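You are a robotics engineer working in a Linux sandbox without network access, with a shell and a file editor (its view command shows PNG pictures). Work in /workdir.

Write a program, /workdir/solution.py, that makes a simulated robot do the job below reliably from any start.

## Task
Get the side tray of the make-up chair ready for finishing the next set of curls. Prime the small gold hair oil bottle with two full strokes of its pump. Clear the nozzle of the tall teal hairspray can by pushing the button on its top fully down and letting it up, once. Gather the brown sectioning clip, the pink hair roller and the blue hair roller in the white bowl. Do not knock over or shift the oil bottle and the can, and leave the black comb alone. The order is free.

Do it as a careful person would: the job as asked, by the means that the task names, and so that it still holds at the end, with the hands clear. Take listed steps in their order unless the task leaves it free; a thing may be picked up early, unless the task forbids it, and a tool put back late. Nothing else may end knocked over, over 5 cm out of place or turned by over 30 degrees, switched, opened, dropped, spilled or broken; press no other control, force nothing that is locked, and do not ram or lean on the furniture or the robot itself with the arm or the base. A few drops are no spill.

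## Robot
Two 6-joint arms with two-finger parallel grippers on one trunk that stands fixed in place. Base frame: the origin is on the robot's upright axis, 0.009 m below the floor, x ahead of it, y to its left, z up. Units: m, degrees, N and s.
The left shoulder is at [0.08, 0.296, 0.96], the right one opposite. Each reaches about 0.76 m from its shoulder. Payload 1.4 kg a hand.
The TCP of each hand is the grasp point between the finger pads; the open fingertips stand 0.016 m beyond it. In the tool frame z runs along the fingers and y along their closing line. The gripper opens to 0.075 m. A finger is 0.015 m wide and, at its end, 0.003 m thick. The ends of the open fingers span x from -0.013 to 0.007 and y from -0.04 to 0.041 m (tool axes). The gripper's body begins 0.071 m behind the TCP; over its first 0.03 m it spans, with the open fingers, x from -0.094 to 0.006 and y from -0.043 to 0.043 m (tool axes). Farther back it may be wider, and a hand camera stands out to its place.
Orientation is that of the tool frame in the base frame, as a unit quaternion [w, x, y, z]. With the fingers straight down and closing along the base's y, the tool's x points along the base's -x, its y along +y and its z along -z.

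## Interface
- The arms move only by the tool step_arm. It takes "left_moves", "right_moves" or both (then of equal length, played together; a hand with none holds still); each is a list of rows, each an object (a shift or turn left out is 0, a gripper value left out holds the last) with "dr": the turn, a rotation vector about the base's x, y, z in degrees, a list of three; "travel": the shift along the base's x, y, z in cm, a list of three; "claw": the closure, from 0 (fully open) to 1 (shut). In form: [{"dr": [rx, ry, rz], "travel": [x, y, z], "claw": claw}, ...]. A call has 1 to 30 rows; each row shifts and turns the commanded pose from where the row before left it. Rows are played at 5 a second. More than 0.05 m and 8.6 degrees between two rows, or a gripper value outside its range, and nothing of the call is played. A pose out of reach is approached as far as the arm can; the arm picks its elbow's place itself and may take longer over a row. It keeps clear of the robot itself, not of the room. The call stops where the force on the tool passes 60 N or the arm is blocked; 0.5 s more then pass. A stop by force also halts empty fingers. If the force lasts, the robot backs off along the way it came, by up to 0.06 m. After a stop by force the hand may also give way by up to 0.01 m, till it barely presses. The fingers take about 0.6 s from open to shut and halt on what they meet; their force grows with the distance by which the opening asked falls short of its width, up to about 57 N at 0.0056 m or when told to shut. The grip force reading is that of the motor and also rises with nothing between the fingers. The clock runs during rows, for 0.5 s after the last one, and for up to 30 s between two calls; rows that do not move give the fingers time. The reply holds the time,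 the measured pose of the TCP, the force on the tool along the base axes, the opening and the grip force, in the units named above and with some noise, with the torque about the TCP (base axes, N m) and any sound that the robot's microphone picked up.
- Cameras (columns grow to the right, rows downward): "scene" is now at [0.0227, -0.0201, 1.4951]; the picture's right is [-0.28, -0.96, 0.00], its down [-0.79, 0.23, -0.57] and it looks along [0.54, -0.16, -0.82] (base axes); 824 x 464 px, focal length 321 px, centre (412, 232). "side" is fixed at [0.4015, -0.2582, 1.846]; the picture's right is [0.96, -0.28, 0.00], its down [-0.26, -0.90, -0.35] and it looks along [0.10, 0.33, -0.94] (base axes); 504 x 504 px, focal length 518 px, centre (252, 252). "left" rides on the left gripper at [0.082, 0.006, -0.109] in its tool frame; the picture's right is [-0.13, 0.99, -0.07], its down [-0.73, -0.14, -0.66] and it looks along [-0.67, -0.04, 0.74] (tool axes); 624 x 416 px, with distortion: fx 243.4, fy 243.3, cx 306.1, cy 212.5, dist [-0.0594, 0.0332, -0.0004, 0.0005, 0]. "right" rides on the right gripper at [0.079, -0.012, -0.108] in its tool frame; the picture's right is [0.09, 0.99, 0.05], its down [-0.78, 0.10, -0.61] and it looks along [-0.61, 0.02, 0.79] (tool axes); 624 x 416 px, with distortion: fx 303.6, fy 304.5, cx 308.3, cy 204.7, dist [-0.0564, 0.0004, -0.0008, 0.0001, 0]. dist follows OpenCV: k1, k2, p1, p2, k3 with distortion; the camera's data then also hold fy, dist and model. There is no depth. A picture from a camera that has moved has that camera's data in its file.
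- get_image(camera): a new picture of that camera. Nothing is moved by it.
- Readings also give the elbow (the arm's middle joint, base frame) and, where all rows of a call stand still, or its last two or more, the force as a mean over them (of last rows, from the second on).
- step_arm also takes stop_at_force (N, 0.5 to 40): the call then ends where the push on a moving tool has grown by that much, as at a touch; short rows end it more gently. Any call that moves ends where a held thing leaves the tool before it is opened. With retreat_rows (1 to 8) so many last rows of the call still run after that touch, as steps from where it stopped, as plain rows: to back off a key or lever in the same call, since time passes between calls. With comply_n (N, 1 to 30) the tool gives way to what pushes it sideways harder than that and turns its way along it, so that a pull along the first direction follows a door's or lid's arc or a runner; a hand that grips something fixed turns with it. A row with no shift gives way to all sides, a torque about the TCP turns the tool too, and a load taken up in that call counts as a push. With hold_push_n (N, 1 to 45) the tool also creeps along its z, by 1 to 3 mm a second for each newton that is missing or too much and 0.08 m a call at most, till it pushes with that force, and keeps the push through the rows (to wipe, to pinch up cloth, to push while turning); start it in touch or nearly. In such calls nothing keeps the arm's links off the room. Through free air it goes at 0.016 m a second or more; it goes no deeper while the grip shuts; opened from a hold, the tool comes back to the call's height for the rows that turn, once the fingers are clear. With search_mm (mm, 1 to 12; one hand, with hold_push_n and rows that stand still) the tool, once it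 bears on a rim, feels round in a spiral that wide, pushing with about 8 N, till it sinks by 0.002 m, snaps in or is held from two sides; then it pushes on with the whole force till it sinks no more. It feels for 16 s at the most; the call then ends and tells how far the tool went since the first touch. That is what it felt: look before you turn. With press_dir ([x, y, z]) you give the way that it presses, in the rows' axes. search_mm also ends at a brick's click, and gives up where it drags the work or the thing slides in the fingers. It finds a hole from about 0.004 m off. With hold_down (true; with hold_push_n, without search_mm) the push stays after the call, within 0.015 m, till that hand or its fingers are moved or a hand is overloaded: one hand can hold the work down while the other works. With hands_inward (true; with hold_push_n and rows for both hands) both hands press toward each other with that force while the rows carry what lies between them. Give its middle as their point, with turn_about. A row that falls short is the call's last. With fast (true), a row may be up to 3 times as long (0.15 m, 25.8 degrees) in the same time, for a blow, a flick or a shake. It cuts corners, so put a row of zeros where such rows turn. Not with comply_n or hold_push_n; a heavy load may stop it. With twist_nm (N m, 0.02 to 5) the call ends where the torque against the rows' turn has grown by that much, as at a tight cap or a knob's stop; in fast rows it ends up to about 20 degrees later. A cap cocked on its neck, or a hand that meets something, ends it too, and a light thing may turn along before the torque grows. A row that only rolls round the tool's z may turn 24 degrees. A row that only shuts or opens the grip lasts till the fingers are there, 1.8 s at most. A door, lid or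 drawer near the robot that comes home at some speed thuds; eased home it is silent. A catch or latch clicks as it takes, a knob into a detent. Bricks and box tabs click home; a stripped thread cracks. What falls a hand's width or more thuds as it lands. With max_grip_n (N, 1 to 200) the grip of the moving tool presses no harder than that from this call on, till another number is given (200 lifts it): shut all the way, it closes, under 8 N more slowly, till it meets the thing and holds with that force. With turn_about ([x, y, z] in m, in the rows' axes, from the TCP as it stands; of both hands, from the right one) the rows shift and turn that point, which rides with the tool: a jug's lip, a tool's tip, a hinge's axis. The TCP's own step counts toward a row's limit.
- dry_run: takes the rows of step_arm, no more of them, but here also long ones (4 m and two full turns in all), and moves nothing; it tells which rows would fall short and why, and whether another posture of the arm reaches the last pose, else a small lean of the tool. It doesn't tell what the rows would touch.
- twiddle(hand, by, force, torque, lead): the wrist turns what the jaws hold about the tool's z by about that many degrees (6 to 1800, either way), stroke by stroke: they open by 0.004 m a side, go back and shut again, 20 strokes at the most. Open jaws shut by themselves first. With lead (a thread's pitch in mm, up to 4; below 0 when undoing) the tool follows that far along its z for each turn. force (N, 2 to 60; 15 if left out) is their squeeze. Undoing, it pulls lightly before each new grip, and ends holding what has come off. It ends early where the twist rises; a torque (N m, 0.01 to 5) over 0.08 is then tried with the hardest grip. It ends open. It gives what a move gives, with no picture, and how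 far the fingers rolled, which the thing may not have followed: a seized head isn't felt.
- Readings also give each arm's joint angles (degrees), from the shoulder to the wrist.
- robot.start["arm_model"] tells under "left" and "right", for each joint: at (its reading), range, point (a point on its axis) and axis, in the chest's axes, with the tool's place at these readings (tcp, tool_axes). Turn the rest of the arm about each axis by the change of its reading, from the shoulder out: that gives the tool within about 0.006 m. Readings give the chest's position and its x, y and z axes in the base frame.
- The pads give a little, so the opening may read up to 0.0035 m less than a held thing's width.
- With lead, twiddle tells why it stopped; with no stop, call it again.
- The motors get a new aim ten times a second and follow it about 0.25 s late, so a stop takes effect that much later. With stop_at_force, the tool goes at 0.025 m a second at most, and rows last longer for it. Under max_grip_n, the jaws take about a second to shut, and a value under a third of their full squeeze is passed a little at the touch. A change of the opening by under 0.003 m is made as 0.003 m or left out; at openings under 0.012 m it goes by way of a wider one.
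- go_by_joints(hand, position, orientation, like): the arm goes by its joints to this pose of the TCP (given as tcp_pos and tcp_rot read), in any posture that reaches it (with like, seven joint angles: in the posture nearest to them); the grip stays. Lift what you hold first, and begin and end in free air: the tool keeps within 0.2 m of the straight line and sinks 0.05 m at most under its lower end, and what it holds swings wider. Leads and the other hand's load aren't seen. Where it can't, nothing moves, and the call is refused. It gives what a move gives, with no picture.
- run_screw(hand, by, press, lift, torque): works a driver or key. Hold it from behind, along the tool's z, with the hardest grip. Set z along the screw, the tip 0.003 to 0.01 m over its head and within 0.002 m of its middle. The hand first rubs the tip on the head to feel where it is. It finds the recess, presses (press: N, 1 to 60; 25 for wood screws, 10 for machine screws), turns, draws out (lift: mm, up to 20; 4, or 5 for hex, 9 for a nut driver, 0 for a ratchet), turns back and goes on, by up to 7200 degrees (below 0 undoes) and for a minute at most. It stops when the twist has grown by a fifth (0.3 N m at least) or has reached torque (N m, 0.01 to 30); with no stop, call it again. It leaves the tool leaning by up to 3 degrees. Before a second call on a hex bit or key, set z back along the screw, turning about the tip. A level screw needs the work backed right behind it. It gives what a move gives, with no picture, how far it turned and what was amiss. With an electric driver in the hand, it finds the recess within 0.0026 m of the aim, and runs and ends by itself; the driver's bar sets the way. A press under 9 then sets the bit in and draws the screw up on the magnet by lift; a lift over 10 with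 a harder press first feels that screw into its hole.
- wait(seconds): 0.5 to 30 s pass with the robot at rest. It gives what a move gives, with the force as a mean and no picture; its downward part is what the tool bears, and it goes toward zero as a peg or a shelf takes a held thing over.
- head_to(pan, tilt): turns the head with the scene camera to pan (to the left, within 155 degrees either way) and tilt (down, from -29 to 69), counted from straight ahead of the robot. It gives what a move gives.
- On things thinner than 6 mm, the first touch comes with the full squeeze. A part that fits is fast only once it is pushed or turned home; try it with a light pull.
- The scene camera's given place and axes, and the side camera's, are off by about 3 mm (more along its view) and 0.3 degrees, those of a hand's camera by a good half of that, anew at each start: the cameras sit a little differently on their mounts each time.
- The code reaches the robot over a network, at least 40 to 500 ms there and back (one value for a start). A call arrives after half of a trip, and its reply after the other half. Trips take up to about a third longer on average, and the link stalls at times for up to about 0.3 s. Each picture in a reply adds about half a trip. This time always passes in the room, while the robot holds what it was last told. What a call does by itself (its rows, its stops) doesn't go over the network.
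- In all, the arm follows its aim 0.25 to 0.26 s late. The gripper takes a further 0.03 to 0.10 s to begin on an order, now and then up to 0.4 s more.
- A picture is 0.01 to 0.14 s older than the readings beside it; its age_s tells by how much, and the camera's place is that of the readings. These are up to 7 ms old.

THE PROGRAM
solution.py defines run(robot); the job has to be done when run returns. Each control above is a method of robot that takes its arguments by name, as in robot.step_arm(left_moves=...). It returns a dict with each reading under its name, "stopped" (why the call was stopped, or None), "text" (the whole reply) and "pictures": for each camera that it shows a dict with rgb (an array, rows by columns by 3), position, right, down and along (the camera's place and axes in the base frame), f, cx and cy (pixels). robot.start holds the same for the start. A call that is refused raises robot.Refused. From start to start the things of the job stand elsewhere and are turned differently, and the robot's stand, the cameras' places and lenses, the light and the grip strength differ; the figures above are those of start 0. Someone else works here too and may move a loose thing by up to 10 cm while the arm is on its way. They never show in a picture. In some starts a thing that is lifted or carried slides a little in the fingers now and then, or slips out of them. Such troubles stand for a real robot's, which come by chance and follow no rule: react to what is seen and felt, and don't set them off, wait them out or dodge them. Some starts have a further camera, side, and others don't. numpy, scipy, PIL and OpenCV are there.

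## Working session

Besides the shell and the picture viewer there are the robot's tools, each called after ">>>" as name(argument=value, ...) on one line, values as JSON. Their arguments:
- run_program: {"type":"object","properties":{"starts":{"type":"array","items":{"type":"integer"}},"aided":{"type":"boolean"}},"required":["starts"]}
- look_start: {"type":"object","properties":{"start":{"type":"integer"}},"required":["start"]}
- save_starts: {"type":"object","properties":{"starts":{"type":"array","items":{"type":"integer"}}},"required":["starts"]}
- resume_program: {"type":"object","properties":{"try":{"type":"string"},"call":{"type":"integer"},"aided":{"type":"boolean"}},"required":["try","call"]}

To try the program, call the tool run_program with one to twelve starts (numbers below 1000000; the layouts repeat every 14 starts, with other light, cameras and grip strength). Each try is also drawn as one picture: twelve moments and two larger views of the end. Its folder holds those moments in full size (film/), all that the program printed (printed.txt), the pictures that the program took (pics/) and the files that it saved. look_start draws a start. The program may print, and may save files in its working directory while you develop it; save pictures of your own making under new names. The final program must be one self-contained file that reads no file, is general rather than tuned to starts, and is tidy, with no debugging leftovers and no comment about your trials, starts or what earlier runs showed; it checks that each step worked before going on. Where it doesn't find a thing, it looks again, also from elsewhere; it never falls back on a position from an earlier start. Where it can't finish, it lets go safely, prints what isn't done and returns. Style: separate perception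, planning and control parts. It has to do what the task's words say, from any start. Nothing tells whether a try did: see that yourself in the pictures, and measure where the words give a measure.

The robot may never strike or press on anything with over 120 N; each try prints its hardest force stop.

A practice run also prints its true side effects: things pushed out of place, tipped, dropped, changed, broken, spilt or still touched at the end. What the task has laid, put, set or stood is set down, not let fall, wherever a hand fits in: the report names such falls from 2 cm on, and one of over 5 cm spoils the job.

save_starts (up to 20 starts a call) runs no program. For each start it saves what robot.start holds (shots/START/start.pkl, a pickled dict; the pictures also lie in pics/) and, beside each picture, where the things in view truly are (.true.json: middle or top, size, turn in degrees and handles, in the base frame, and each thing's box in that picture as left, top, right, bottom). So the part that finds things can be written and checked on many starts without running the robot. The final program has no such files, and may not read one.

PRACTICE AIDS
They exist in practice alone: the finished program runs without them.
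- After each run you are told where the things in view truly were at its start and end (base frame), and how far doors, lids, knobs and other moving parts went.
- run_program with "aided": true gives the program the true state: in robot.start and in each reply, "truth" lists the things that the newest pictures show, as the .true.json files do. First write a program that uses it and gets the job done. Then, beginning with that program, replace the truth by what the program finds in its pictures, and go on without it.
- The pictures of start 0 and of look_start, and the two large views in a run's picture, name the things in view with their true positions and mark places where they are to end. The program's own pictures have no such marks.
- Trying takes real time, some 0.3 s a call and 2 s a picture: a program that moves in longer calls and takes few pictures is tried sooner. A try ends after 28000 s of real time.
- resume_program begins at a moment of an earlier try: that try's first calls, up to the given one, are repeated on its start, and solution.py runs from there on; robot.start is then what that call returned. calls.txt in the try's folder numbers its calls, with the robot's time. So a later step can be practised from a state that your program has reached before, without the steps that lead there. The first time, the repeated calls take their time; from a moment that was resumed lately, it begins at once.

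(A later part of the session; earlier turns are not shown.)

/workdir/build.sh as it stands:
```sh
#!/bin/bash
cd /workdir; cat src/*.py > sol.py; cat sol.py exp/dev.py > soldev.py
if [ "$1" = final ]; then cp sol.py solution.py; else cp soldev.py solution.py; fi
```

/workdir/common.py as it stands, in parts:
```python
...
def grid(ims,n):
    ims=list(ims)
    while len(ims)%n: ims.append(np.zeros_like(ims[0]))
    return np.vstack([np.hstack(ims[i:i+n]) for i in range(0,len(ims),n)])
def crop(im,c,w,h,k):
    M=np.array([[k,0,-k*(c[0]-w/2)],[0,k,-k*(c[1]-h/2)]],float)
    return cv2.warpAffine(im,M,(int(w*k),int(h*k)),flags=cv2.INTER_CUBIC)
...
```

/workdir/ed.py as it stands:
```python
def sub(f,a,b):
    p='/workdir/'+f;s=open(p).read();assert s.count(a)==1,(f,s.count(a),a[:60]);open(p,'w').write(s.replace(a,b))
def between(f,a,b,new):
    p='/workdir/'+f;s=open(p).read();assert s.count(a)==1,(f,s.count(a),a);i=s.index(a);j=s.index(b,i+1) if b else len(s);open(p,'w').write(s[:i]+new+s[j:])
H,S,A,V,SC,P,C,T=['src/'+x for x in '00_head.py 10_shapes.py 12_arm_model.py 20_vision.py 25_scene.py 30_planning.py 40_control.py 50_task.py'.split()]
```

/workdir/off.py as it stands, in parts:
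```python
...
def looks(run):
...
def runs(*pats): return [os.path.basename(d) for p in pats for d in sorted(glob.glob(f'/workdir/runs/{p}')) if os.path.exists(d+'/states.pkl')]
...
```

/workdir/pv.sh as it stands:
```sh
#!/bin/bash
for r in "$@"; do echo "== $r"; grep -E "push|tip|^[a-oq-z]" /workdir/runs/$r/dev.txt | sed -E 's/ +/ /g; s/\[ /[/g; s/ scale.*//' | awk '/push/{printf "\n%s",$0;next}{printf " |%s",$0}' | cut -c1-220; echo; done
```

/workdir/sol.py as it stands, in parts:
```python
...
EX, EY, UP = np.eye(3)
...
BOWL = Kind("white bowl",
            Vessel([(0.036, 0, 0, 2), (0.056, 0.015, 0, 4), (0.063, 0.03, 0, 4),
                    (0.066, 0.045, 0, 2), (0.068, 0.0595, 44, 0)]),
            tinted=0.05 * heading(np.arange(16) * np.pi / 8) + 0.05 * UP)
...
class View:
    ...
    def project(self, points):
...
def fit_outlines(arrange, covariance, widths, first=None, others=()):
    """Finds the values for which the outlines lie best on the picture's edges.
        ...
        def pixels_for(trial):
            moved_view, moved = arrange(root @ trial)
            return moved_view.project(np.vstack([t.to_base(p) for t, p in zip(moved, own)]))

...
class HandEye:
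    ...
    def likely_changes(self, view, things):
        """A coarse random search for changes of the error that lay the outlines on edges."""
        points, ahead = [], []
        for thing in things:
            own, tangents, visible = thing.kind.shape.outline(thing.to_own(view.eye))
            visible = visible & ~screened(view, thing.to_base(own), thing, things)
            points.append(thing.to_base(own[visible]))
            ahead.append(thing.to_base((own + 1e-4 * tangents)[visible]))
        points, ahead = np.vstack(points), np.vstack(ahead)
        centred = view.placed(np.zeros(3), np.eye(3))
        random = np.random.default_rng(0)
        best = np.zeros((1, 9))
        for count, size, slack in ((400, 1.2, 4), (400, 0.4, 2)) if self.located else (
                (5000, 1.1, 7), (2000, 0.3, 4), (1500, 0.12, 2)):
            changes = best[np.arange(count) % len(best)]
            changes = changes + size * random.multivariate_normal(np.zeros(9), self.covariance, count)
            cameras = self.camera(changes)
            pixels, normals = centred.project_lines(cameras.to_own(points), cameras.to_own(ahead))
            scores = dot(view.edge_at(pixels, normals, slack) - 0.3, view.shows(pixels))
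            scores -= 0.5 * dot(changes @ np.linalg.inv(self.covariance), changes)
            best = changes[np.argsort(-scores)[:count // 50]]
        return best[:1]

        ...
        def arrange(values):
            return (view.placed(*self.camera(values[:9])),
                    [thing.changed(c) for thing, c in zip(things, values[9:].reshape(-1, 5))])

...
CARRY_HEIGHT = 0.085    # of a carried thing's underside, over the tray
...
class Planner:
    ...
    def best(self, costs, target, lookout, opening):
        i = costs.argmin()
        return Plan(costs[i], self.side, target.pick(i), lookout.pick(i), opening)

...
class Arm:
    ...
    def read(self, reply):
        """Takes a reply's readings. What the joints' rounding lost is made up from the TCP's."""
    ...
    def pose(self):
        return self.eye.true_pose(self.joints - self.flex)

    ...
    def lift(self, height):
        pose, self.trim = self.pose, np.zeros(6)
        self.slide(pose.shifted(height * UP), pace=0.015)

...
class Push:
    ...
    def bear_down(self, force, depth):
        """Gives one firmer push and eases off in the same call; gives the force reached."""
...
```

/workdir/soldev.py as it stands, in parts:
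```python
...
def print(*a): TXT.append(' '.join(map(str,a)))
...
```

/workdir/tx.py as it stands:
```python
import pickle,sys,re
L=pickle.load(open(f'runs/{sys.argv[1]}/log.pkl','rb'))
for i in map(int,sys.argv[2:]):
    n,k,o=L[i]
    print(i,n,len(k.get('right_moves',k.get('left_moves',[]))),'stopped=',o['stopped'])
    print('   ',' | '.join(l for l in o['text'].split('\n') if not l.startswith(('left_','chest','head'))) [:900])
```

>>> run_program(starts=[47,48,49,58], aided=true)

```text
start 47: the program ran to its end; ended at 338 s after 134 calls; force stops 0; side effects: none; picture: runs/039_start47/film.png
truly, at the start (base frame, m): oil pump middle [0.539, -0.058, 0.895], slid to -0.0 (shut 0.0, open 0.007); teal hairspray button middle [0.561, 0.002, 1.002], slid to -0.0 (shut 0.0, open 0.003); sectioning clip middle [0.372, 0.185, 0.771], turned -30.0 degrees; tint bowl middle [0.439, 0.065, 0.795], turned 95.0 degrees; small hair roller middle [0.337, 0.114, 0.778], turned 95.0 degrees; medium hair roller middle [0.283, 0.174, 0.782], turned 95.0 degrees; brown clip jaw middle [0.368, 0.175, 0.771], turned to -0.0 degrees (shut 0.0, open 32.0); tail comb middle [0.496, 0.175, 0.767], turned 135.0 degrees; hair oil bottle middle [0.537, -0.06, 0.824], turned 125.0 degrees; firm hold hairspray can middle [0.561, 0.002, 0.878], turned 67.0 degrees
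truly, at the end (base frame, m): oil pump middle [0.539, -0.058, 0.895], slid to -0.0 (shut 0.0, open 0.007); teal hairspray button middle [0.561, 0.002, 1.002], slid to -0.0 (shut 0.0, open 0.003); sectioning clip middle [0.439, 0.073, 0.793], turned 44.0 degrees; tint bowl middle [0.444, 0.064, 0.795], turned 95.0 degrees; small hair roller middle [0.428, 0.082, 0.783], turned 42.0 degrees; medium hair roller middle [0.459, 0.049, 0.786], turned 44.0 degrees; brown clip jaw middle [0.448, 0.066, 0.792], turned to -0.0 degrees (shut 0.0, open 32.0); tail comb middle [0.496, 0.175, 0.767], turned 135.0 degrees; firm hold hairspray can middle [0.561, 0.002, 0.878], turned 67.0 degrees
truly, parts that move: oil pump slides from 0 (shut) to 7 (open) mm: -0 at the start, -0 to -0 on the way, -0 at the end; teal hairspray button slides from 0 (shut) to 3 (open) mm: -0 at the start, -0 to -0 on the way, -0 at the end; brown clip jaw turns from 0 (shut) to 32 (open) degrees: -0 at the start, -0 to -0 on the way, -0 at the end
TEST drop blue hair roller 7 17 [0.381 0.136 0.907] call 14
gather: left the tool
TEST drop pink hair roller 4 18 [0.325 0.11  0.865] call 52
gather: left the tool
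TEST drop brown sectioning clip 3 15 [0.371 0.172 0.873] call 96
gather: left the tool
The tray is ready.

start 48: the program ran to its end; ended at 246 s after 99 calls; force stops 0; side effects: none; picture: runs/039_start48/film.png
truly, at the start (base frame, m): oil pump middle [0.542, -0.338, 0.901], slid to -0.0 (shut 0.0, open 0.007); teal hairspray button middle [0.571, -0.281, 1.008], slid to -0.0 (shut 0.0, open 0.003); sectioning clip middle [0.419, -0.057, 0.778], turned -102.0 degrees; tint bowl middle [0.458, -0.204, 0.801], turned 88.0 degrees; small hair roller middle [0.362, -0.143, 0.785], turned 88.0 degrees; medium hair roller middle [0.315, -0.077, 0.788], turned 88.0 degrees; brown clip jaw middle [0.407, -0.056, 0.778], turned to -0.0 degrees (shut 0.0, open 32.0); hair oil bottle middle [0.54, -0.339, 0.83], turned 118.0 degrees
truly, at the end (base frame, m): oil pump middle [0.542, -0.338, 0.901], slid to -0.0 (shut 0.0, open 0.007); teal hairspray button middle [0.571, -0.281, 1.008], slid to -0.0 (shut 0.0, open 0.003); sectioning clip middle [0.461, -0.195, 0.798], turned -111.0 degrees; tint bowl middle [0.462, -0.201, 0.801], turned 89.0 degrees; small hair roller middle [0.428, -0.223, 0.823], turned -56.0 degrees; medium hair roller middle [0.443, -0.191, 0.792], turned -116.0 degrees; hair oil bottle middle [0.54, -0.339, 0.83], turned 118.0 degrees; brown clip jaw middle [0.471, -0.2, 0.798], turned to -0.0 degrees (shut 0.0, open 32.0); firm hold hairspray can middle [0.571, -0.281, 0.885], turned 60.0 degrees
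truly, parts that move: oil pump slides from 0 (shut) to 7 (open) mm: -0 at the start, -0 to -0 on the way, -0 at the end; teal hairspray button slides from 0 (shut) to 3 (open) mm: -0 at the start, -0 to -0 on the way, -0 at the end; brown clip jaw turns from 0 (shut) to 32 (open) degrees: -0 at the start, -0 to -0 on the way, -0 at the end
TEST drop blue hair roller 5 15 [ 0.37  -0.112  0.88 ] call 13
gather: left the tool
TEST drop pink hair roller 7 15 [ 0.42  -0.164  0.915] call 49
gather: left the tool
TEST drop brown sectioning clip 9 19 [ 0.442 -0.119  0.952] call 66
gather: left the tool
The tray is ready.

start 49: the program ran to its end; ended at 339 s after 137 calls; force stops 0; side effects: none; picture: runs/039_start49/film.png
truly, at the start (base frame, m): oil pump middle [0.515, -0.094, 0.897], slid to -0.0 (shut 0.0, open 0.007); teal hairspray button middle [0.539, -0.035, 1.004], slid to -0.0 (shut 0.0, open 0.003); sectioning clip middle [0.364, 0.156, 0.773], turned -93.0 degrees; tint bowl middle [0.419, 0.032, 0.797], turned 94.0 degrees; small hair roller middle [0.317, 0.083, 0.78], turned 94.0 degrees; medium hair roller middle [0.265, 0.145, 0.784], turned 94.0 degrees; brown clip jaw middle [0.353, 0.156, 0.773], turned to -0.0 degrees (shut 0.0, open 32.0); hair oil bottle middle [0.513, -0.095, 0.826], turned 124.0 degrees; tail comb middle [0.478, 0.14, 0.769], turned 134.0 degrees; firm hold hairspray can middle [0.539, -0.035, 0.88], turned 66.0 degrees; make-up chair middle [0.671, 0.255, 0.615], turned 48.0 degrees
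truly, at the end (base frame, m): oil pump middle [0.515, -0.094, 0.897], slid to -0.0 (shut 0.0, open 0.007); teal hairspray button middle [0.539, -0.035, 1.004], slid to -0.0 (shut 0.0, open 0.003); sectioning clip middle [0.417, 0.029, 0.794], turned 134.0 degrees; tint bowl middle [0.422, 0.035, 0.797], turned 94.0 degrees; small hair roller middle [0.41, 0.02, 0.784], turned 136.0 degrees; medium hair roller middle [0.439, 0.048, 0.788], turned 129.0 degrees; brown clip jaw middle [0.422, 0.035, 0.803], turned to -0.0 degrees (shut 0.0, open 32.0); tail comb middle [0.478, 0.14, 0.769], turned 134.0 degrees; firm hold hairspray can middle [0.539, -0.035, 0.88], turned 66.0 degrees
truly, parts that move: oil pump slides from 0 (shut) to 7 (open) mm: -0 at the start, -0 to -0 on the way, -0 at the end; teal hairspray button slides from 0 (shut) to 3 (open) mm: -0 at the start, -0 to -0 on the way, -0 at the end; brown clip jaw turns from 0 (shut) to 32 (open) degrees: -0 at the start, -0 to -0 on the way, -0 at the end
TEST drop blue hair roller 7 17 [0.355 0.106 0.904] call 14
gather: left the tool
gather: the blue hair roller has moved
TEST drop pink hair roller 4 15 [0.306 0.097 0.892] call 61
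gather: left the tool
TEST drop brown sectioning clip 7 15 [0.387 0.101 0.914] call 103
gather: left the tool
The tray is ready.

start 58: the program ran to its end; ended at 450 s after 147 calls; force stops 0; side effects: none; picture: runs/039_start58/film.png
truly, at the start (base frame, m): oil pump middle [0.707, -0.054, 0.899], slid to -0.0 (shut 0.0, open 0.007); teal hairspray button middle [0.73, 0.006, 1.006], slid to -0.0 (shut 0.0, open 0.003); sectioning clip middle [0.568, 0.211, 0.776], turned 137.0 degrees; tint bowl middle [0.608, 0.069, 0.8], turned 96.0 degrees; small hair roller middle [0.504, 0.117, 0.783], turned 96.0 degrees; medium hair roller middle [0.45, 0.177, 0.787], turned 96.0 degrees; brown clip jaw middle [0.575, 0.22, 0.776], turned to -0.0 degrees (shut 0.0, open 32.0); tail comb middle [0.664, 0.179, 0.771], turned 136.0 degrees; hair oil bottle middle [0.706, -0.056, 0.828], turned 126.0 degrees; firm hold hairspray can middle [0.73, 0.006, 0.883], turned 68.0 degrees
truly, at the end (base frame, m): oil pump middle [0.707, -0.054, 0.899], slid to -0.0 (shut 0.0, open 0.007); teal hairspray button middle [0.73, 0.006, 1.006], slid to -0.0 (shut 0.0, open 0.003); sectioning clip middle [0.619, 0.089, 0.814], turned 131.0 degrees; tint bowl middle [0.606, 0.071, 0.8], turned 95.0 degrees; small hair roller middle [0.599, 0.091, 0.787], turned 22.0 degrees; medium hair roller middle [0.605, 0.048, 0.792], turned -5.0 degrees
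truly, parts that move: oil pump slides from 0 (shut) to 7 (open) mm: -0 at the start, -0 to -0 on the way, -0 at the end; teal hairspray button slides from 0 (shut) to 3 (open) mm: -0 at the start, -0 to -0 on the way, -0 at the end; brown clip jaw turns from 0 (shut) to 32 (open) degrees: -0 at the start, -0 to -0 on the way, -0 at the end
gather: the blue hair roller has moved
TEST drop blue hair roller 3 17 [0.494 0.182 0.893] call 25
gather: left the tool
TEST drop pink hair roller 8 21 [0.532 0.076 0.918] call 59
gather: left the tool
TEST drop brown sectioning clip 9 21 [0.584 0.115 0.946] call 101
gather: left the tool
gather: the hand did not get a steady view of the brown sectioning clip
The tray is ready.
```

```bash
cd /workdir && cat > lastv.py <<'E'
import sys
from off import *
from common import grid,crop
ims=[]
for r in runs(*sys.argv[1:]):
    L=list(looks(r));i,v,e,s,T,_=L[-1];b=s.things[BOWL]
    c=v.project((b.position+.04*UP)[None])[0];w=.21*v.focal[0]/((b.position+.05*UP-v.eye)@v.axes[:,2])
    im=cv2.resize(crop(v.rgb[:,:,::-1].astype(np.uint8),c,w,w,300/w),(300,300));cv2.putText(im,r,(5,18),0,.6,(0,255,255),2);ims.append(im)
cv2.imwrite('v/a.png',grid(ims,min(5,len(ims))))
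E
python lastv.py '038*' '039*' 031_start44 031_start43
```

```text
(no output)
```

View /workdir/v/a.png

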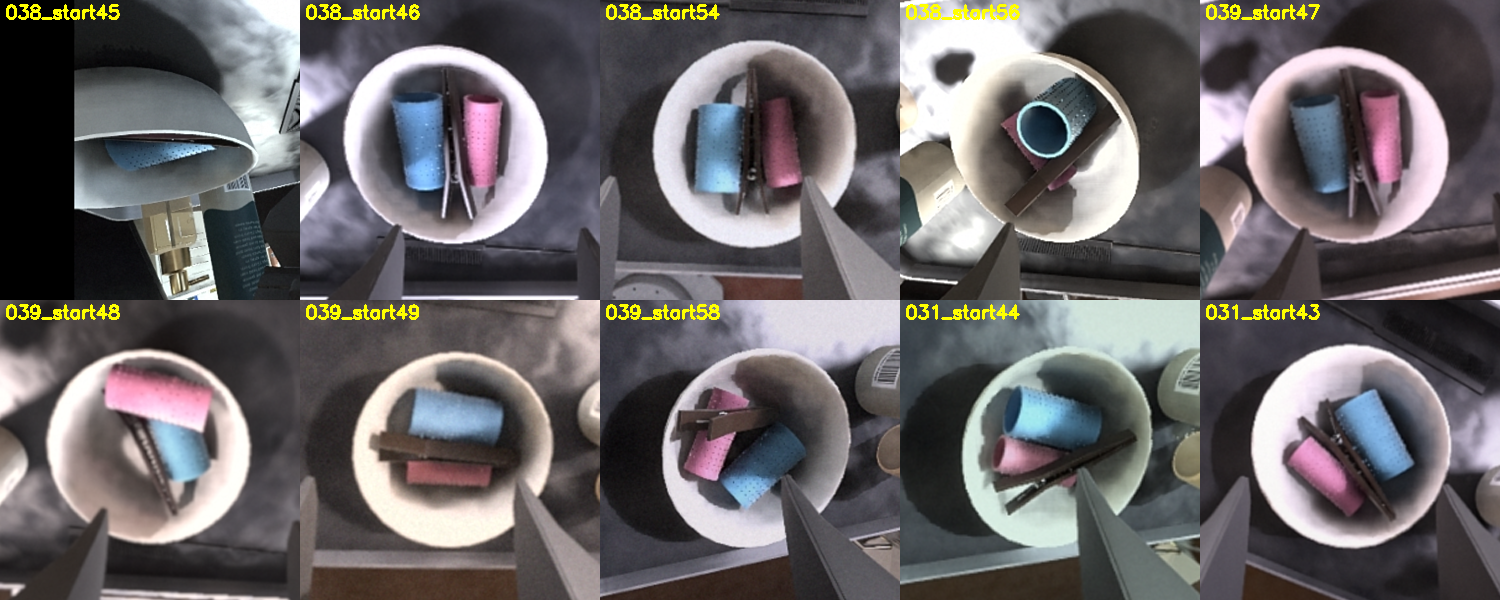

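```bash
cd /workdir && ./build.sh && awk 'length>100{print FILENAME":"FNR": "$0}' src/*.py; python - <<'E'
import ast,re,collections
s=open('/workdir/sol.py').read();t=ast.parse(s)
names=set()
for n in ast.walk(t):
    if isinstance(n,(ast.FunctionDef,ast.ClassDef)): names.add(n.name)
for n in t.body:
    if isinstance(n,ast.Assign):
        for x in ast.walk(n.targets[0]):
            if isinstance(x,ast.Name): names.add(x.id)
for n in ast.walk(t):
    if isinstance(n,ast.Attribute) and isinstance(n.ctx,ast.Store): names.add(n.attr)
print([n for n in names if len(re.findall(r'\b'+n+r'\b',s))<2])
for f in ast.walk(t):
    if isinstance(f,ast.FunctionDef):
        st={x.id for x in ast.walk(f) if isinstance(x,ast.Name) and isinstance(x.ctx,ast.Store)}|{a.arg for a in f.args.args}
        ld={x.id for x in ast.walk(f) if isinstance(x,ast.Name) and isinstance(x.ctx,ast.Load)}
        u=st-ld-{'_','self'}
        if u: print(f.name,u)
E
grep -n -i "start\|trial\|earlier\|run " sol.py | head -20
```

```text
src/25_scene.py:177:             changes = changes + size * random.multivariate_normal(np.zeros(9), self.covariance, count)
src/25_scene.py:196:         fit = max((fit_outlines(arrange, doubt, (3.5, 2.5, 1.7, 1.2, 1), first) for first in firsts),
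src/30_planning.py:204:         wanted = np.minimum(0.03, np.minimum(gaps[0] + 0.03 * shares, gaps[-1] + 0.03 * shares[::-1]))
src/50_task.py:222:             reached = push.bear_down(min(needed + 4, plunger.most_force + 1), plunger.stroke - touch)
src/50_task.py:301:                 arm.lift(max(0.03, self.scene.tray.position[2] + CARRY_HEIGHT - arm.pose.position[2]))
[]
outline {'eye'}
hides {'eye'}
79:    """One flat array for each argument; together they run through all combinations."""
721:        def pixels_for(trial):
722:            moved_view, moved = arrange(root @ trial)
805:    """Places where bright lines, seen as from above, run like the tray's rim."""
1323:        self.read(robot.start)
1328:                           robot.start["pictures"].get(side) or self.picture())
1532:        view = self.head_view(self.robot.start["pictures"].get("scene"))
```

```bash
cd /workdir && python - <<'E'
from ed import *
sub(SC,'''            changes = best[np.arange(count) % len(best)]
            changes = changes + size * random.multivariate_normal(np.zeros(9), self.covariance, count)
''','''            scatter = random.multivariate_normal(np.zeros(9), self.covariance, count)
            changes = best[np.arange(count) % len(best)] + size * scatter
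''')
sub(SC,'''        fit = max((fit_outlines(arrange, doubt, (3.5, 2.5, 1.7, 1.2, 1), first) for first in firsts),
                  key=lambda result: result.support)
''','''        fits = [fit_outlines(arrange, doubt, (3.5, 2.5, 1.7, 1.2, 1), first) for first in firsts]
        fit = max(fits, key=lambda result: result.support)
''')
sub(P,'''        wanted = np.minimum(0.03, np.minimum(gaps[0] + 0.03 * shares, gaps[-1] + 0.03 * shares[::-1]))
''','''        wanted = np.minimum(gaps[0] + 0.03 * shares, gaps[-1] + 0.03 * shares[::-1]).clip(max=0.03)
''')
sub(T,'''            reached = push.bear_down(min(needed + 4, plunger.most_force + 1), plunger.stroke - touch)
''','''            force = min(needed + 4, plunger.most_force + 1)
            reached = push.bear_down(force, plunger.stroke - touch)
''')
sub(T,'''                arm.lift(max(0.03, self.scene.tray.position[2] + CARRY_HEIGHT - arm.pose.position[2]))
''','''                height = arm.pose.position[2] - self.scene.tray.position[2]
                arm.lift(max(0.03, CARRY_HEIGHT - height))
''')
sub(V,'def pixels_for(trial):','def pixels_for(values):')
sub(V,'arrange(root @ trial)','arrange(root @ values)')
E
./build.sh && awk 'length>100' sol.py; python -c "import sol"
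```

```text
(no output)
```

>>> run_program(starts=[42,50,51,52,53,55,57,72], aided=true)

```text
start 42: the program ran to its end; ended at 369 s after 173 calls; force stops 0; side effects: none; picture: runs/040_start42/film.png
truly, at the start (base frame, m): oil pump middle [0.682, -0.103, 0.908], slid to -0.0 (shut 0.0, open 0.007); teal hairspray button middle [0.703, -0.042, 1.014], slid to -0.0 (shut 0.0, open 0.003); sectioning clip middle [0.514, 0.134, 0.784], turned 90.0 degrees; tint bowl middle [0.579, 0.017, 0.808], turned 97.0 degrees; small hair roller middle [0.475, 0.063, 0.791], turned 97.0 degrees; medium hair roller middle [0.419, 0.121, 0.795], turned 97.0 degrees; brown clip jaw middle [0.525, 0.135, 0.784], turned to -0.0 degrees (shut 0.0, open 32.0); tail comb middle [0.632, 0.129, 0.779], turned 137.0 degrees; hair oil bottle middle [0.68, -0.105, 0.836], turned 127.0 degrees; firm hold hairspray can middle [0.703, -0.042, 0.891], turned 69.0 degrees
truly, at the end (base frame, m): oil pump middle [0.682, -0.103, 0.908], slid to -0.0 (shut 0.0, open 0.007); teal hairspray button middle [0.703, -0.042, 1.014], slid to -0.0 (shut 0.0, open 0.003); sectioning clip middle [0.584, 0.023, 0.802], turned 15.0 degrees; tint bowl middle [0.582, 0.02, 0.808], turned 96.0 degrees; small hair roller middle [0.595, 0.001, 0.795], turned 33.0 degrees; medium hair roller middle [0.577, 0.041, 0.799], turned 12.0 degrees
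truly, parts that move: oil pump slides from 0 (shut) to 7 (open) mm: -0 at the start, -0 to 3.5 on the way, -0 at the end; teal hairspray button slides from 0 (shut) to 3 (open) mm: -0 at the start, -0 to 3 on the way, -0 at the end; brown clip jaw turns from 0 (shut) to 32 (open) degrees: -0 at the start, -0 to -0 on the way, -0 at the end
gather: the blue hair roller has moved
The tray is ready.

start 50: the program ran to its end; ended at 306 s after 160 calls; force stops 0; side effects: none; picture: runs/040_start50/film.png
truly, at the start (base frame, m): oil pump middle [0.577, -0.354, 0.904], slid to -0.0 (shut 0.0, open 0.007); teal hairspray button middle [0.611, -0.299, 1.01], slid to -0.0 (shut 0.0, open 0.003); sectioning clip middle [0.478, -0.097, 0.78], turned -26.0 degrees; tint bowl middle [0.504, -0.213, 0.804], turned 84.0 degrees; small hair roller middle [0.413, -0.145, 0.787], turned 84.0 degrees; medium hair roller middle [0.372, -0.076, 0.791], turned 84.0 degrees; brown clip jaw middle [0.474, -0.107, 0.78], turned to -0.0 degrees (shut 0.0, open 32.0); hair oil bottle middle [0.575, -0.355, 0.832], turned 114.0 degrees
truly, at the end (base frame, m): oil pump middle [0.575, -0.352, 0.904], slid to -0.0 (shut 0.0, open 0.007); teal hairspray button middle [0.611, -0.299, 1.01], slid to -0.0 (shut 0.0, open 0.003); sectioning clip middle [0.504, -0.216, 0.8], turned 78.0 degrees; tint bowl middle [0.503, -0.214, 0.804], turned 84.0 degrees; small hair roller middle [0.525, -0.219, 0.791], turned 74.0 degrees; medium hair roller middle [0.482, -0.21, 0.795], turned 77.0 degrees; brown clip jaw middle [0.513, -0.217, 0.807], turned to -0.0 degrees (shut 0.0, open 32.0); hair oil bottle middle [0.573, -0.353, 0.832], turned 116.0 degrees
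truly, parts that move: oil pump slides from 0 (shut) to 7 (open) mm: -0 at the start, -0 to 7 on the way, -0 at the end; teal hairspray button slides from 0 (shut) to 3 (open) mm: -0 at the start, -0 to 3 on the way, -0 at the end; brown clip jaw turns from 0 (shut) to 32 (open) degrees: -0 at the start, -0 to -0 on the way, -0 at the end
work: stopped in row 8 (right hand): the arm was blocked (hand on something outside); the commanded pose is now the measured one
Not done: the oil pump got 1 of 2 sure full strokes

start 51: the program ran to its end; ended at 354 s after 159 calls; force stops 0; side effects: none; picture: runs/040_start51/film.png
truly, at the start (base frame, m): oil pump middle [0.476, -0.178, 0.901], slid to -0.0 (shut 0.0, open 0.007); teal hairspray button middle [0.536, -0.154, 1.007], slid to -0.0 (shut 0.0, open 0.003); sectioning clip middle [0.583, 0.122, 0.777], turned -126.0 degrees; tint bowl middle [0.502, -0.021, 0.801], turned 47.0 degrees; small hair roller middle [0.47, 0.088, 0.784], turned 47.0 degrees; medium hair roller middle [0.478, 0.168, 0.788], turned 47.0 degrees; hair oil bottle middle [0.474, -0.177, 0.829], turned 77.0 degrees; firm hold hairspray can middle [0.536, -0.154, 0.884], turned 19.0 degrees; brown clip jaw middle [0.573, 0.128, 0.777], turned to -0.0 degrees (shut 0.0, open 32.0); tail comb middle [0.621, 0.009, 0.772], turned 87.0 degrees
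truly, at the end (base frame, m): oil pump middle [0.473, -0.177, 0.901], slid to -0.0 (shut 0.0, open 0.007); teal hairspray button middle [0.536, -0.154, 1.007], slid to -0.0 (shut 0.0, open 0.003); sectioning clip middle [0.5, -0.023, 0.798], turned -164.0 degrees; tint bowl middle [0.499, -0.024, 0.801], turned 50.0 degrees; small hair roller middle [0.492, -0.003, 0.788], turned 16.0 degrees; medium hair roller middle [0.503, -0.043, 0.792], turned 16.0 degrees; hair oil bottle middle [0.47, -0.177, 0.829], turned 78.0 degrees
truly, parts that move: oil pump slides from 0 (shut) to 7 (open) mm: -0 at the start, -0 to 7 on the way, -0 at the end; teal hairspray button slides from 0 (shut) to 3 (open) mm: -0 at the start, -0 to 3 on the way, -0 at the end; brown clip jaw turns from 0 (shut) to 32 (open) degrees: -0 at the start, -0 to -0 on the way, -0 at the end
The tray is ready.

start 52: the program ran to its end; ended at 408 s after 173 calls; force stops 0; side effects: none; picture: runs/040_start52/film.png
truly, at the start (base frame, m): oil pump middle [0.596, -0.218, 0.906], slid to -0.0 (shut 0.0, open 0.007); teal hairspray button middle [0.617, -0.157, 1.013], slid to -0.0 (shut 0.0, open 0.003); sectioning clip middle [0.437, 0.048, 0.783], turned -45.0 degrees; tint bowl middle [0.494, -0.098, 0.806], turned 97.0 degrees; small hair roller middle [0.389, -0.051, 0.79], turned 97.0 degrees; medium hair roller middle [0.334, 0.007, 0.793], turned 97.0 degrees; hair oil bottle middle [0.594, -0.22, 0.835], turned 127.0 degrees; firm hold hairspray can middle [0.617, -0.157, 0.89], turned 69.0 degrees; tail comb middle [0.547, 0.014, 0.778], turned 137.0 degrees; brown clip jaw middle [0.43, 0.04, 0.783], turned to -0.0 degrees (shut 0.0, open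 32.0)
truly, at the end (base frame, m): oil pump middle [0.594, -0.217, 0.906], slid to -0.0 (shut 0.0, open 0.007); teal hairspray button middle [0.617, -0.157, 1.013], slid to -0.0 (shut 0.0, open 0.003); sectioning clip middle [0.5, -0.099, 0.81], turned -102.0 degrees; tint bowl middle [0.491, -0.099, 0.806], turned 96.0 degrees; small hair roller middle [0.513, -0.104, 0.794], turned 77.0 degrees; medium hair roller middle [0.471, -0.093, 0.797], turned 74.0 degrees
truly, parts that move: oil pump slides from 0 (shut) to 7 (open) mm: -0 at the start, -0 to 7 on the way, -0 at the end; teal hairspray button slides from 0 (shut) to 3 (open) mm: -0 at the start, -0 to 3 on the way, -0 at the end; brown clip jaw turns from 0 (shut) to 32 (open) degrees: -0 at the start, -0 to -0 on the way, -0 at the end
gather: the brown sectioning clip is not where it was
The tray is ready.

start 53: the program ran to its end; ended at 290 s after 143 calls; force stops 0; side effects: none; picture: runs/040_start53/film.png
truly, at the start (base frame, m): oil pump middle [0.632, -0.167, 0.898], slid to -0.0 (shut 0.0, open 0.007); teal hairspray button middle [0.657, -0.109, 1.005], slid to -0.0 (shut 0.0, open 0.003); sectioning clip middle [0.478, 0.107, 0.775], turned -95.0 degrees; tint bowl middle [0.54, -0.038, 0.798], turned 92.0 degrees; small hair roller middle [0.44, 0.017, 0.782], turned 92.0 degrees; medium hair roller middle [0.389, 0.079, 0.785], turned 92.0 degrees; brown clip jaw middle [0.467, 0.107, 0.775], turned to -0.0 degrees (shut 0.0, open 32.0); hair oil bottle middle [0.63, -0.169, 0.827], turned 122.0 degrees; firm hold hairspray can middle [0.657, -0.109, 0.882], turned 64.0 degrees; tail comb middle [0.603, 0.068, 0.77], turned 132.0 degrees
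truly, at the end (base frame, m): oil pump middle [0.632, -0.167, 0.898], slid to -0.0 (shut 0.0, open 0.007); teal hairspray button middle [0.658, -0.109, 1.005], slid to -0.0 (shut 0.0, open 0.003); sectioning clip middle [0.543, -0.039, 0.796], turned -122.0 degrees; tint bowl middle [0.543, -0.039, 0.798], turned 95.0 degrees; small hair roller middle [0.524, -0.029, 0.786], turned 61.0 degrees; medium hair roller middle [0.562, -0.05, 0.79], turned 59.0 degrees
truly, parts that move: oil pump slides from 0 (shut) to 7 (open) mm: -0 at the start, -0 to 7 on the way, -0 at the end; teal hairspray button slides from 0 (shut) to 3 (open) mm: -0 at the start, -0 to 3 on the way, -0 at the end; brown clip jaw turns from 0 (shut) to 32 (open) degrees: -0 at the start, -0 to -0 on the way, -0 at the end
The tray is ready.

start 55: the program ran to its end; ended at 268 s after 136 calls; force stops 0; side effects: none; picture: runs/040_start55/film.png
truly, at the start (base frame, m): oil pump middle [0.48, -0.19, 0.905], slid to -0.0 (shut 0.0, open 0.007); teal hairspray button middle [0.514, -0.136, 1.012], slid to -0.0 (shut 0.0, open 0.003); sectioning clip middle [0.393, 0.086, 0.782], turned -72.0 degrees; tint bowl middle [0.408, -0.049, 0.806], turned 84.0 degrees; small hair roller middle [0.317, 0.02, 0.789], turned 84.0 degrees; medium hair roller middle [0.276, 0.089, 0.793], turned 84.0 degrees; hair oil bottle middle [0.478, -0.191, 0.834], turned 114.0 degrees; firm hold hairspray can middle [0.514, -0.136, 0.889], turned 56.0 degrees; brown clip jaw middle [0.383, 0.081, 0.782], turned to -0.0 degrees (shut 0.0, open 32.0); tail comb middle [0.486, 0.047, 0.777], turned 124.0 degrees
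truly, at the end (base frame, m): oil pump middle [0.479, -0.189, 0.905], slid to -0.0 (shut 0.0, open 0.007); teal hairspray button middle [0.514, -0.136, 1.012], slid to -0.0 (shut 0.0, open 0.003); sectioning clip middle [0.419, -0.06, 0.81], turned -115.0 degrees; tint bowl middle [0.41, -0.056, 0.806], turned 77.0 degrees; small hair roller middle [0.428, -0.069, 0.793], turned 54.0 degrees; medium hair roller middle [0.393, -0.049, 0.797], turned 64.0 degrees; hair oil bottle middle [0.477, -0.19, 0.834], turned 114.0 degrees; firm hold hairspray can middle [0.514, -0.136, 0.889], turned 56.0 degrees
truly, parts that move: oil pump slides from 0 (shut) to 7 (open) mm: -0 at the start, -0 to 7 on the way, -0 at the end; teal hairspray button slides from 0 (shut) to 3 (open) mm: -0 at the start, -0 to 3 on the way, -0 at the end; brown clip jaw turns from 0 (shut) to 32 (open) degrees: -0 at the start, -0 to -0 on the way, -0 at the end
gather: the brown sectioning clip is not where it was
The tray is ready.

start 57: the program ran to its end; ended at 298 s after 146 calls; force stops 0; side effects: none; picture: runs/040_start57/film.png
truly, at the start (base frame, m): oil pump middle [0.659, -0.279, 0.907], slid to -0.0 (shut 0.0, open 0.007); teal hairspray button middle [0.68, -0.218, 1.014], slid to -0.0 (shut 0.0, open 0.003); sectioning clip middle [0.491, -0.01, 0.783], turned 142.0 degrees; tint bowl middle [0.556, -0.159, 0.807], turned 97.0 degrees; small hair roller middle [0.452, -0.113, 0.79], turned 97.0 degrees; medium hair roller middle [0.396, -0.054, 0.794], turned 97.0 degrees; hair oil bottle middle [0.657, -0.281, 0.836], turned 127.0 degrees; firm hold hairspray can middle [0.68, -0.218, 0.89], turned 69.0 degrees; brown clip jaw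 middle [0.497, 0.0, 0.783], turned to -0.0 degrees (shut 0.0, open 32.0); tail comb middle [0.61, -0.047, 0.779], turned 137.0 degrees
truly, at the end (base frame, m): oil pump middle [0.656, -0.278, 0.907], slid to -0.0 (shut 0.0, open 0.007); teal hairspray button middle [0.68, -0.218, 1.014], slid to -0.0 (shut 0.0, open 0.003); sectioning clip middle [0.565, -0.164, 0.804], turned -101.0 degrees; tint bowl middle [0.556, -0.159, 0.807], turned 97.0 degrees; small hair roller middle [0.579, -0.164, 0.795], turned 80.0 degrees; medium hair roller middle [0.534, -0.154, 0.799], turned 79.0 degrees
truly, parts that move: oil pump slides from 0 (shut) to 7 (open) mm: -0 at the start, -0 to 7 on the way, -0 at the end; teal hairspray button slides from 0 (shut) to 3 (open) mm: -0 at the start, -0 to 3 on the way, -0 at the end; brown clip jaw turns from 0 (shut) to 32 (open) degrees: -0 at the start, -0 to -0 on the way, -0 at the end
The tray is ready.

start 72: the program ran to its end; ended at 308 s after 147 calls; force stops 0; side effects: none; picture: runs/040_start72/film.png
truly, at the start (base frame, m): oil pump middle [0.707, -0.054, 0.899], slid to -0.0 (shut 0.0, open 0.007); teal hairspray button middle [0.73, 0.006, 1.006], slid to -0.0 (shut 0.0, open 0.003); sectioning clip middle [0.568, 0.211, 0.776], turned 137.0 degrees; tint bowl middle [0.608, 0.069, 0.8], turned 96.0 degrees; small hair roller middle [0.504, 0.117, 0.783], turned 96.0 degrees; medium hair roller middle [0.45, 0.177, 0.787], turned 96.0 degrees; brown clip jaw middle [0.575, 0.22, 0.776], turned to -0.0 degrees (shut 0.0, open 32.0); tail comb middle [0.664, 0.179, 0.771], turned 136.0 degrees; hair oil bottle middle [0.706, -0.056, 0.828], turned 126.0 degrees; firm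 hold hairspray can middle [0.73, 0.006, 0.883], turned 68.0 degrees
truly, at the end (base frame, m): oil pump middle [0.709, -0.054, 0.899], slid to -0.0 (shut 0.0, open 0.007); teal hairspray button middle [0.73, 0.006, 1.006], slid to -0.0 (shut 0.0, open 0.003); sectioning clip middle [0.603, 0.063, 0.806], turned 135.0 degrees; tint bowl middle [0.608, 0.069, 0.8], turned 96.0 degrees; small hair roller middle [0.59, 0.055, 0.787], turned 130.0 degrees; medium hair roller middle [0.623, 0.083, 0.791], turned 133.0 degrees
truly, parts that move: oil pump slides from 0 (shut) to 7 (open) mm: -0 at the start, -0 to 7 on the way, -0 at the end; teal hairspray button slides from 0 (shut) to 3 (open) mm: -0 at the start, -0 to 3 on the way, -0 at the end; brown clip jaw turns from 0 (shut) to 32 (open) degrees: -0 at the start, -0 to -0 on the way, -0 at the end
The tray is ready.
```

```bash
cd /workdir && ./pv.sh 040_start50 | head -22 | cut -c1-200; ./pv.sh 040_start42 | head -9 | cut -c1-200
```

```text
== 040_start50
 | tip [-12.3 4.4 20.7] | tip [0.3 2.5 3.8] | tip [1.1 0.5 8.9]
 #23 push 0.0/37,48 F [-2.74, 0.8, 2.73] lag [0.1 0.8 -0.2 1.3 -0.2 -0.7] [(-0.0, [0.575, -0.355, 0.914])] | tip [1. 0.3 1.2]
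 #25 push 7.3/37,48 F [-2.59, 0.78, 9.62] lag [-0. 3.4 1.7 2.6 4.3 -1.8] [(-0.0, [0.575, -0.355, 0.914])] | tip [1. 0.2 0.8]
 #27 push 14.6/37,48 F [-1.31, 0.52, 16.87] lag [0.1 5.7 3. 5.6 8.6 -3.8] [(0.0021, [0.575, -0.355, 0.911])] | tip [0.7 0.2 -1.8]
 #29 push 21.9/37,48 F [-1.27, 2.23, 23.3] lag [0.1 7.8 4.8 6.8 13. -5. ] [(0.0052, [0.575, -0.355, 0.908])] | tip [0.8 0.3 -5.2]
 #31 push 29.2/37,48 F [1.19, 0.29, 29.71] lag [0.2 9.8 6. 9.3 17.3 -6.5] [(0.007, [0.575, -0.355, 0.906])] | tip [0.8 0.3 -7.3]
 #34 push 0.0/37,48 F [2.43, -1.75, 37.47] lag [0.1 -0.7 -0.1 0.4 -0.1 -0.2] [(-0.0, [0.573, -0.353, 0.913])] |work: stopped in row 8 (right hand): the arm was blocked (hand on something outside); the
 #46 push 0.0/37,53 F [-1.44, -0.22, 1.97] lag [0.1 0.8 -0.3 1.2 -0.1 -0.8] [(-0.0, [0.573, -0.353, 0.914])] | tip [1.1 0.5 1.4]
 #48 push 7.4/37,53 F [-2.31, 1.31, 9.83] lag [0. 3.6 1.1 4. 3.7 -2.1] [(-0.0, [0.573, -0.353, 0.913])] | tip [1.1 0.4 0.7]
 #50 push 14.7/37,53 F [-0.21, 0.09, 15.72] lag [0.1 5.7 2.8 6.6 7.7 -4.1] [(0.0021, [0.573, -0.353, 0.911])] | tip [0.9 0.5 -1.8]
 #52 push 22.1/37,53 F [-1.16, 1.29, 23.42] lag [0.2 7.9 4.2 8.9 11.7 -5.3] [(0.0053, [0.573, -0.353, 0.908])] | tip [0.8 0.6 -5.3]
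 #54 push 29.4/37,53 F [1.4, 0.59, 29.34] lag [0.2 10. 5.5 11.9 15.5 -7. ] [(0.007, [0.573, -0.353, 0.906])] | tip [0.9 0.5 -7.2]
 #56 push 36.8/37,53 F [1.72, -0.14, 36.77] lag [0.2 12.7 6.9 14.8 19.4 -8.9] [(0.007, [0.573, -0.353, 0.906])] | tip [0.9 0.5 -7.2]
 #60 push 0.0/37,53 F [1.75, -0.71, -2.1] lag [0. -1. -0.1 0.8 -0.2 -0.5] [(-0.0, [0.573, -0.353, 0.914])] | tip [-30.2 14.2 34.5] | tip [-11.4 6.3 20.6] | tip [2. -0.7 5.3] | tip [0.7 1.8 14.2]
 #82 push 0.0/26,46 F [-2.87, 1.02, 0.63] lag [-0. 1. -0.5 0.7 -0.2 -0.3] [(-0.0, [0.611, -0.299, 1.019])] | tip [1.7 0.3 1.3]
 #84 push 3.7/26,46 F [-2.13, 0.53, 4.76] lag [0. 2.1 1. 2.4 2.2 -0.9] [(0.0023, [0.611, -0.299, 1.017])] | tip [2. -0.1 -1.7]
 #86 push 7.4/26,46 F [-2.92, 1.07, 8.28] lag [0.1 3.5 2.1 4.6 4.2 -1.7] [(0.003, [0.611, -0.299, 1.017])] | tip [2.1 -0.2 -2.7]
 #88 push 11.1/26,46 F [-2.25, 0.84, 11.93] lag [0. 4.9 3.1 7.2 6.5 -2.7] [(0.003, [0.612, -0.299, 1.017])] | tip [2. -0.1 -2.9]
 #93 push 0.0/26,46 F [0.08, 0.05, -2.83] lag [-0. -1.3 0. 0. 0.2 -0.2] [(-0.0, [0.611, -0.299, 1.019])] | tip [-31.4 12.4 42.4]

== 040_start42
 | tip [-13.2 4.3 22.5] | tip [0.5 1. 9.7]
 #13 push 0.0/24,47 F [-10.03, -0.17, 2.25] lag [0.2 1.1 -0.5 0.2 0.1 0.3] [(-0.0, [0.68, -0.104, 0.917])] | tip [-0. 2.1 -0.3]
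 #15 push 6.1/24,47 F [-1.29, -0.1, 8.35] lag [0.1 3.6 2.1 4.1 2.1 -1.6] [(-0.0, [0.68, -0.104, 0.917])] | tip [0. 1.9 -0.4]
 #17 push 12.2/24,47 F [-4.64, -0.08, 13.91] lag [0. 6.7 2.7 8.9 4.4 -3.3] [(-0.0, [0.68, -0.104, 0.917])] | tip [-0.1 2. -0.4]
 #19 push 18.3/24,47 F [1.78, 0.08, 19.87] lag [0.1 9.3 3.7 12.7 6.5 -4.8] [(0.0018, [0.68, -0.104, 0.916])] | tip [-0.3 2.1 -2.2]
 #21 push 24.4/24,47 F [-3.0, 0.03, 25.14] lag [0.1 10.9 6.6 15.1 9. -6.2] [(0.0034, [0.68, -0.104, 0.914])] | tip [-0.2 2.1 -4.1]
 #23 push 40.0*40.00/24,47 F [1.79, 0.76, 20.05] lag [0.1 9.8 2.8 13.4 6.3 -4.7] [(0.0018, [0.68, -0.104, 0.916])]
 #26 push 0.0/24,47 F [9.82, 0.75, -2.67] lag [0. -0.7 -0.5 0. -0.3 -0. ] [(-0.0, [0.679, -0.104, 0.917])] | tip [0.3 1.2 4.3] | tip [1.3 1.1 8. ]
```

```bash
cd /workdir && python tx.py 040_start50 29 31 32 33 | cut -c1-520; sed -n 30,34p runs/040_start50/calls.txt; python - <<'E'
import pickle,re,glob,numpy as np
# largest lasting lags per joint that passed, and blocked stops
rows=[]
for f in sorted(glob.glob('/workdir/runs/0[23-4]*/dev.txt')):
    best=None
    for m in re.finditer(r'#(\d+) push ([\d.]+)/\S+ F \[.*?\] lag \[(.*?)\]',open(f).read()):
        l=np.abs(np.array(m[3].split(),float))
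        if best is None or l[4]>best[4]: best=l
    if best is not None and best[4]>17: print(f.split('/')[-2],best)
E
```

```text
29 step_arm 8 stopped= None
    clock: 58.2 | right_tcp_pos: [0.5674, -0.3677, 0.9075] | right_tcp_rot: [0.212, 0.261, 0.718, 0.61] | right_contact_force: [-2.4, 2.2, 23.5] | right_mean force: [-1.27, 2.23, 23.3] | right_ft_torque: [-0.13, -0.14, -0.19] | right_grip_width: 0.0 | right_finger_force: 0.0 | right_joint angles: [-27.0, 51.4, 0.0, 87.2, -10.1, 15.5, 53.3] | right_elbow: [0.2621, -0.4029, 1.125] | right joints allow a turn about the tool's z of: [70.0, -170.0]
31 step_arm 8 stopped= None
    clock: 61.2 | right_tcp_pos: [0.566, -0.3679, 0.8986] | right_tcp_rot: [0.208, 0.267, 0.718, 0.608] | right_contact_force: [1.4, -0.1, 29.7] | right_mean force: [1.19, 0.29, 29.71] | right_ft_torque: [-0.19, -0.18, -0.27] | right_grip_width: 0.0 | right_finger_force: 0.0 | right_joint angles: [-27.0, 52.3, 0.0, 87.4, -9.9, 15.7, 52.9] | right_elbow: [0.2639, -0.404, 1.1209] | right joints allow a turn about the tool's z of: [70.0, -170.0]
32 get_image 0 stopped= None
    taken
33 step_arm 8 stopped= stopped in row 8 (right hand): the arm was blocked (hand on something outside); the commanded pose is now the measured one
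    clock: 64.7 | right_tcp_pos: [0.5631, -0.3649, 0.9194] | right_tcp_rot: [0.212, 0.233, 0.712, 0.628] | right_contact_force: [-1.0, 0.0, 3.2] | right_mean force: [2.43, -1.75, 37.47] | right_ft_torque: [-0.02, -0.09, 0.04] | right_grip_width: 0.0 | right_finger_force: 0.0 | right_joint angles: [-27.0, 51.0, 0.0, 87.3, -12.5, 12.0, 54.3] | right_elbow: [0.261, -0.4018, 1.1259] | right joints allow a turn about the tool's z of: [60.0, -170.0] | stops so far: 1 | stopped in row 8 (right hand): the arm was blocked (
30 58.3 s get_image
31 61.2 s step_arm
32 61.4 s get_image
33 64.7 s step_arm
34 65.6 s go_by_joints
021_start1 [ 0.1 11.7  6.3 10.4 23.7  6.5]
025_start1 [ 0.1 11.1  6.6 16.6 17.6  6.6]
028_start29 [ 0.  11.7  6.  14.6 17.6  5.1]
028_start34 [ 0.1 14.9  7.9  1.7 17.7  3.5]
031_start41 [ 0.  12.9  8.3  0.6 17.6  3.4]
037_start33 [ 0.1 12.1  6.6 14.4 19.   8.3]
037_start37 [ 0.   9.9  5.8 14.4 20.8  8.4]
040_start50 [ 0.2 12.7  6.9 14.8 19.4  8.9]
040_start51 [ 0.  10.4  6.1 14.2 22.8  8.8]
040_start52 [ 0.1 12.7  7.  14.9 17.6  8.1]
```

```bash
cd /workdir && cat lag.py; OMP_NUM_THREADS=1 python lag.py 040_start50 right 29 34
```

```text
import sys,pickle
from sol import *
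np.set_printoptions(suppress=True,linewidth=220)
def series(run,side):
    L=pickle.load(open(f'/workdir/runs/{run}/log.pkl','rb'))
    a=Arm.__new__(Arm);a.side=side;a.read(L[0][2]);cmd=pose_at(side,a.joints)
    for i,(n,k,o) in enumerate(L):
        if n=='step_arm' and side+'_moves' in k:
            for row in k[side+'_moves']:
                cmd=Pose(cmd.position+np.array(row['travel'])/100,Rotation.from_rotvec(np.array(row.get('dr',[0,0,0]))*DEG).as_matrix()@cmd.rotation)
            a.read(o)
            if o['stopped']: return
            yield i,len(k[side+'_moves']),joints_at(side,cmd),a.joints,o
if __name__=='__main__':
    run,side,lo,hi=sys.argv[1:]
    for i,n,aim,q,o in series(run,side):
        if int(lo)<=i<=int(hi): print(i,n,'aim',(aim[1:4]/DEG).round(2),'q',(q[1:4]/DEG).round(2),'lag',((aim-q)/DEG).round(2),(pose_at(side,q).position*1000).round(1))
29 8 aim [59.23 92.02 -3.24] q [ 51.4   87.19 -10.05] lag [ 0.11  7.83  4.84  6.81 12.96 -5.04] [ 567.4 -367.7  907.5]
31 8 aim [62.07 93.51 -0.64] q [52.23 87.46 -9.92] lag [ 0.19  9.84  6.04  9.28 17.25 -6.5 ] [ 566.  -367.9  898.6]
```

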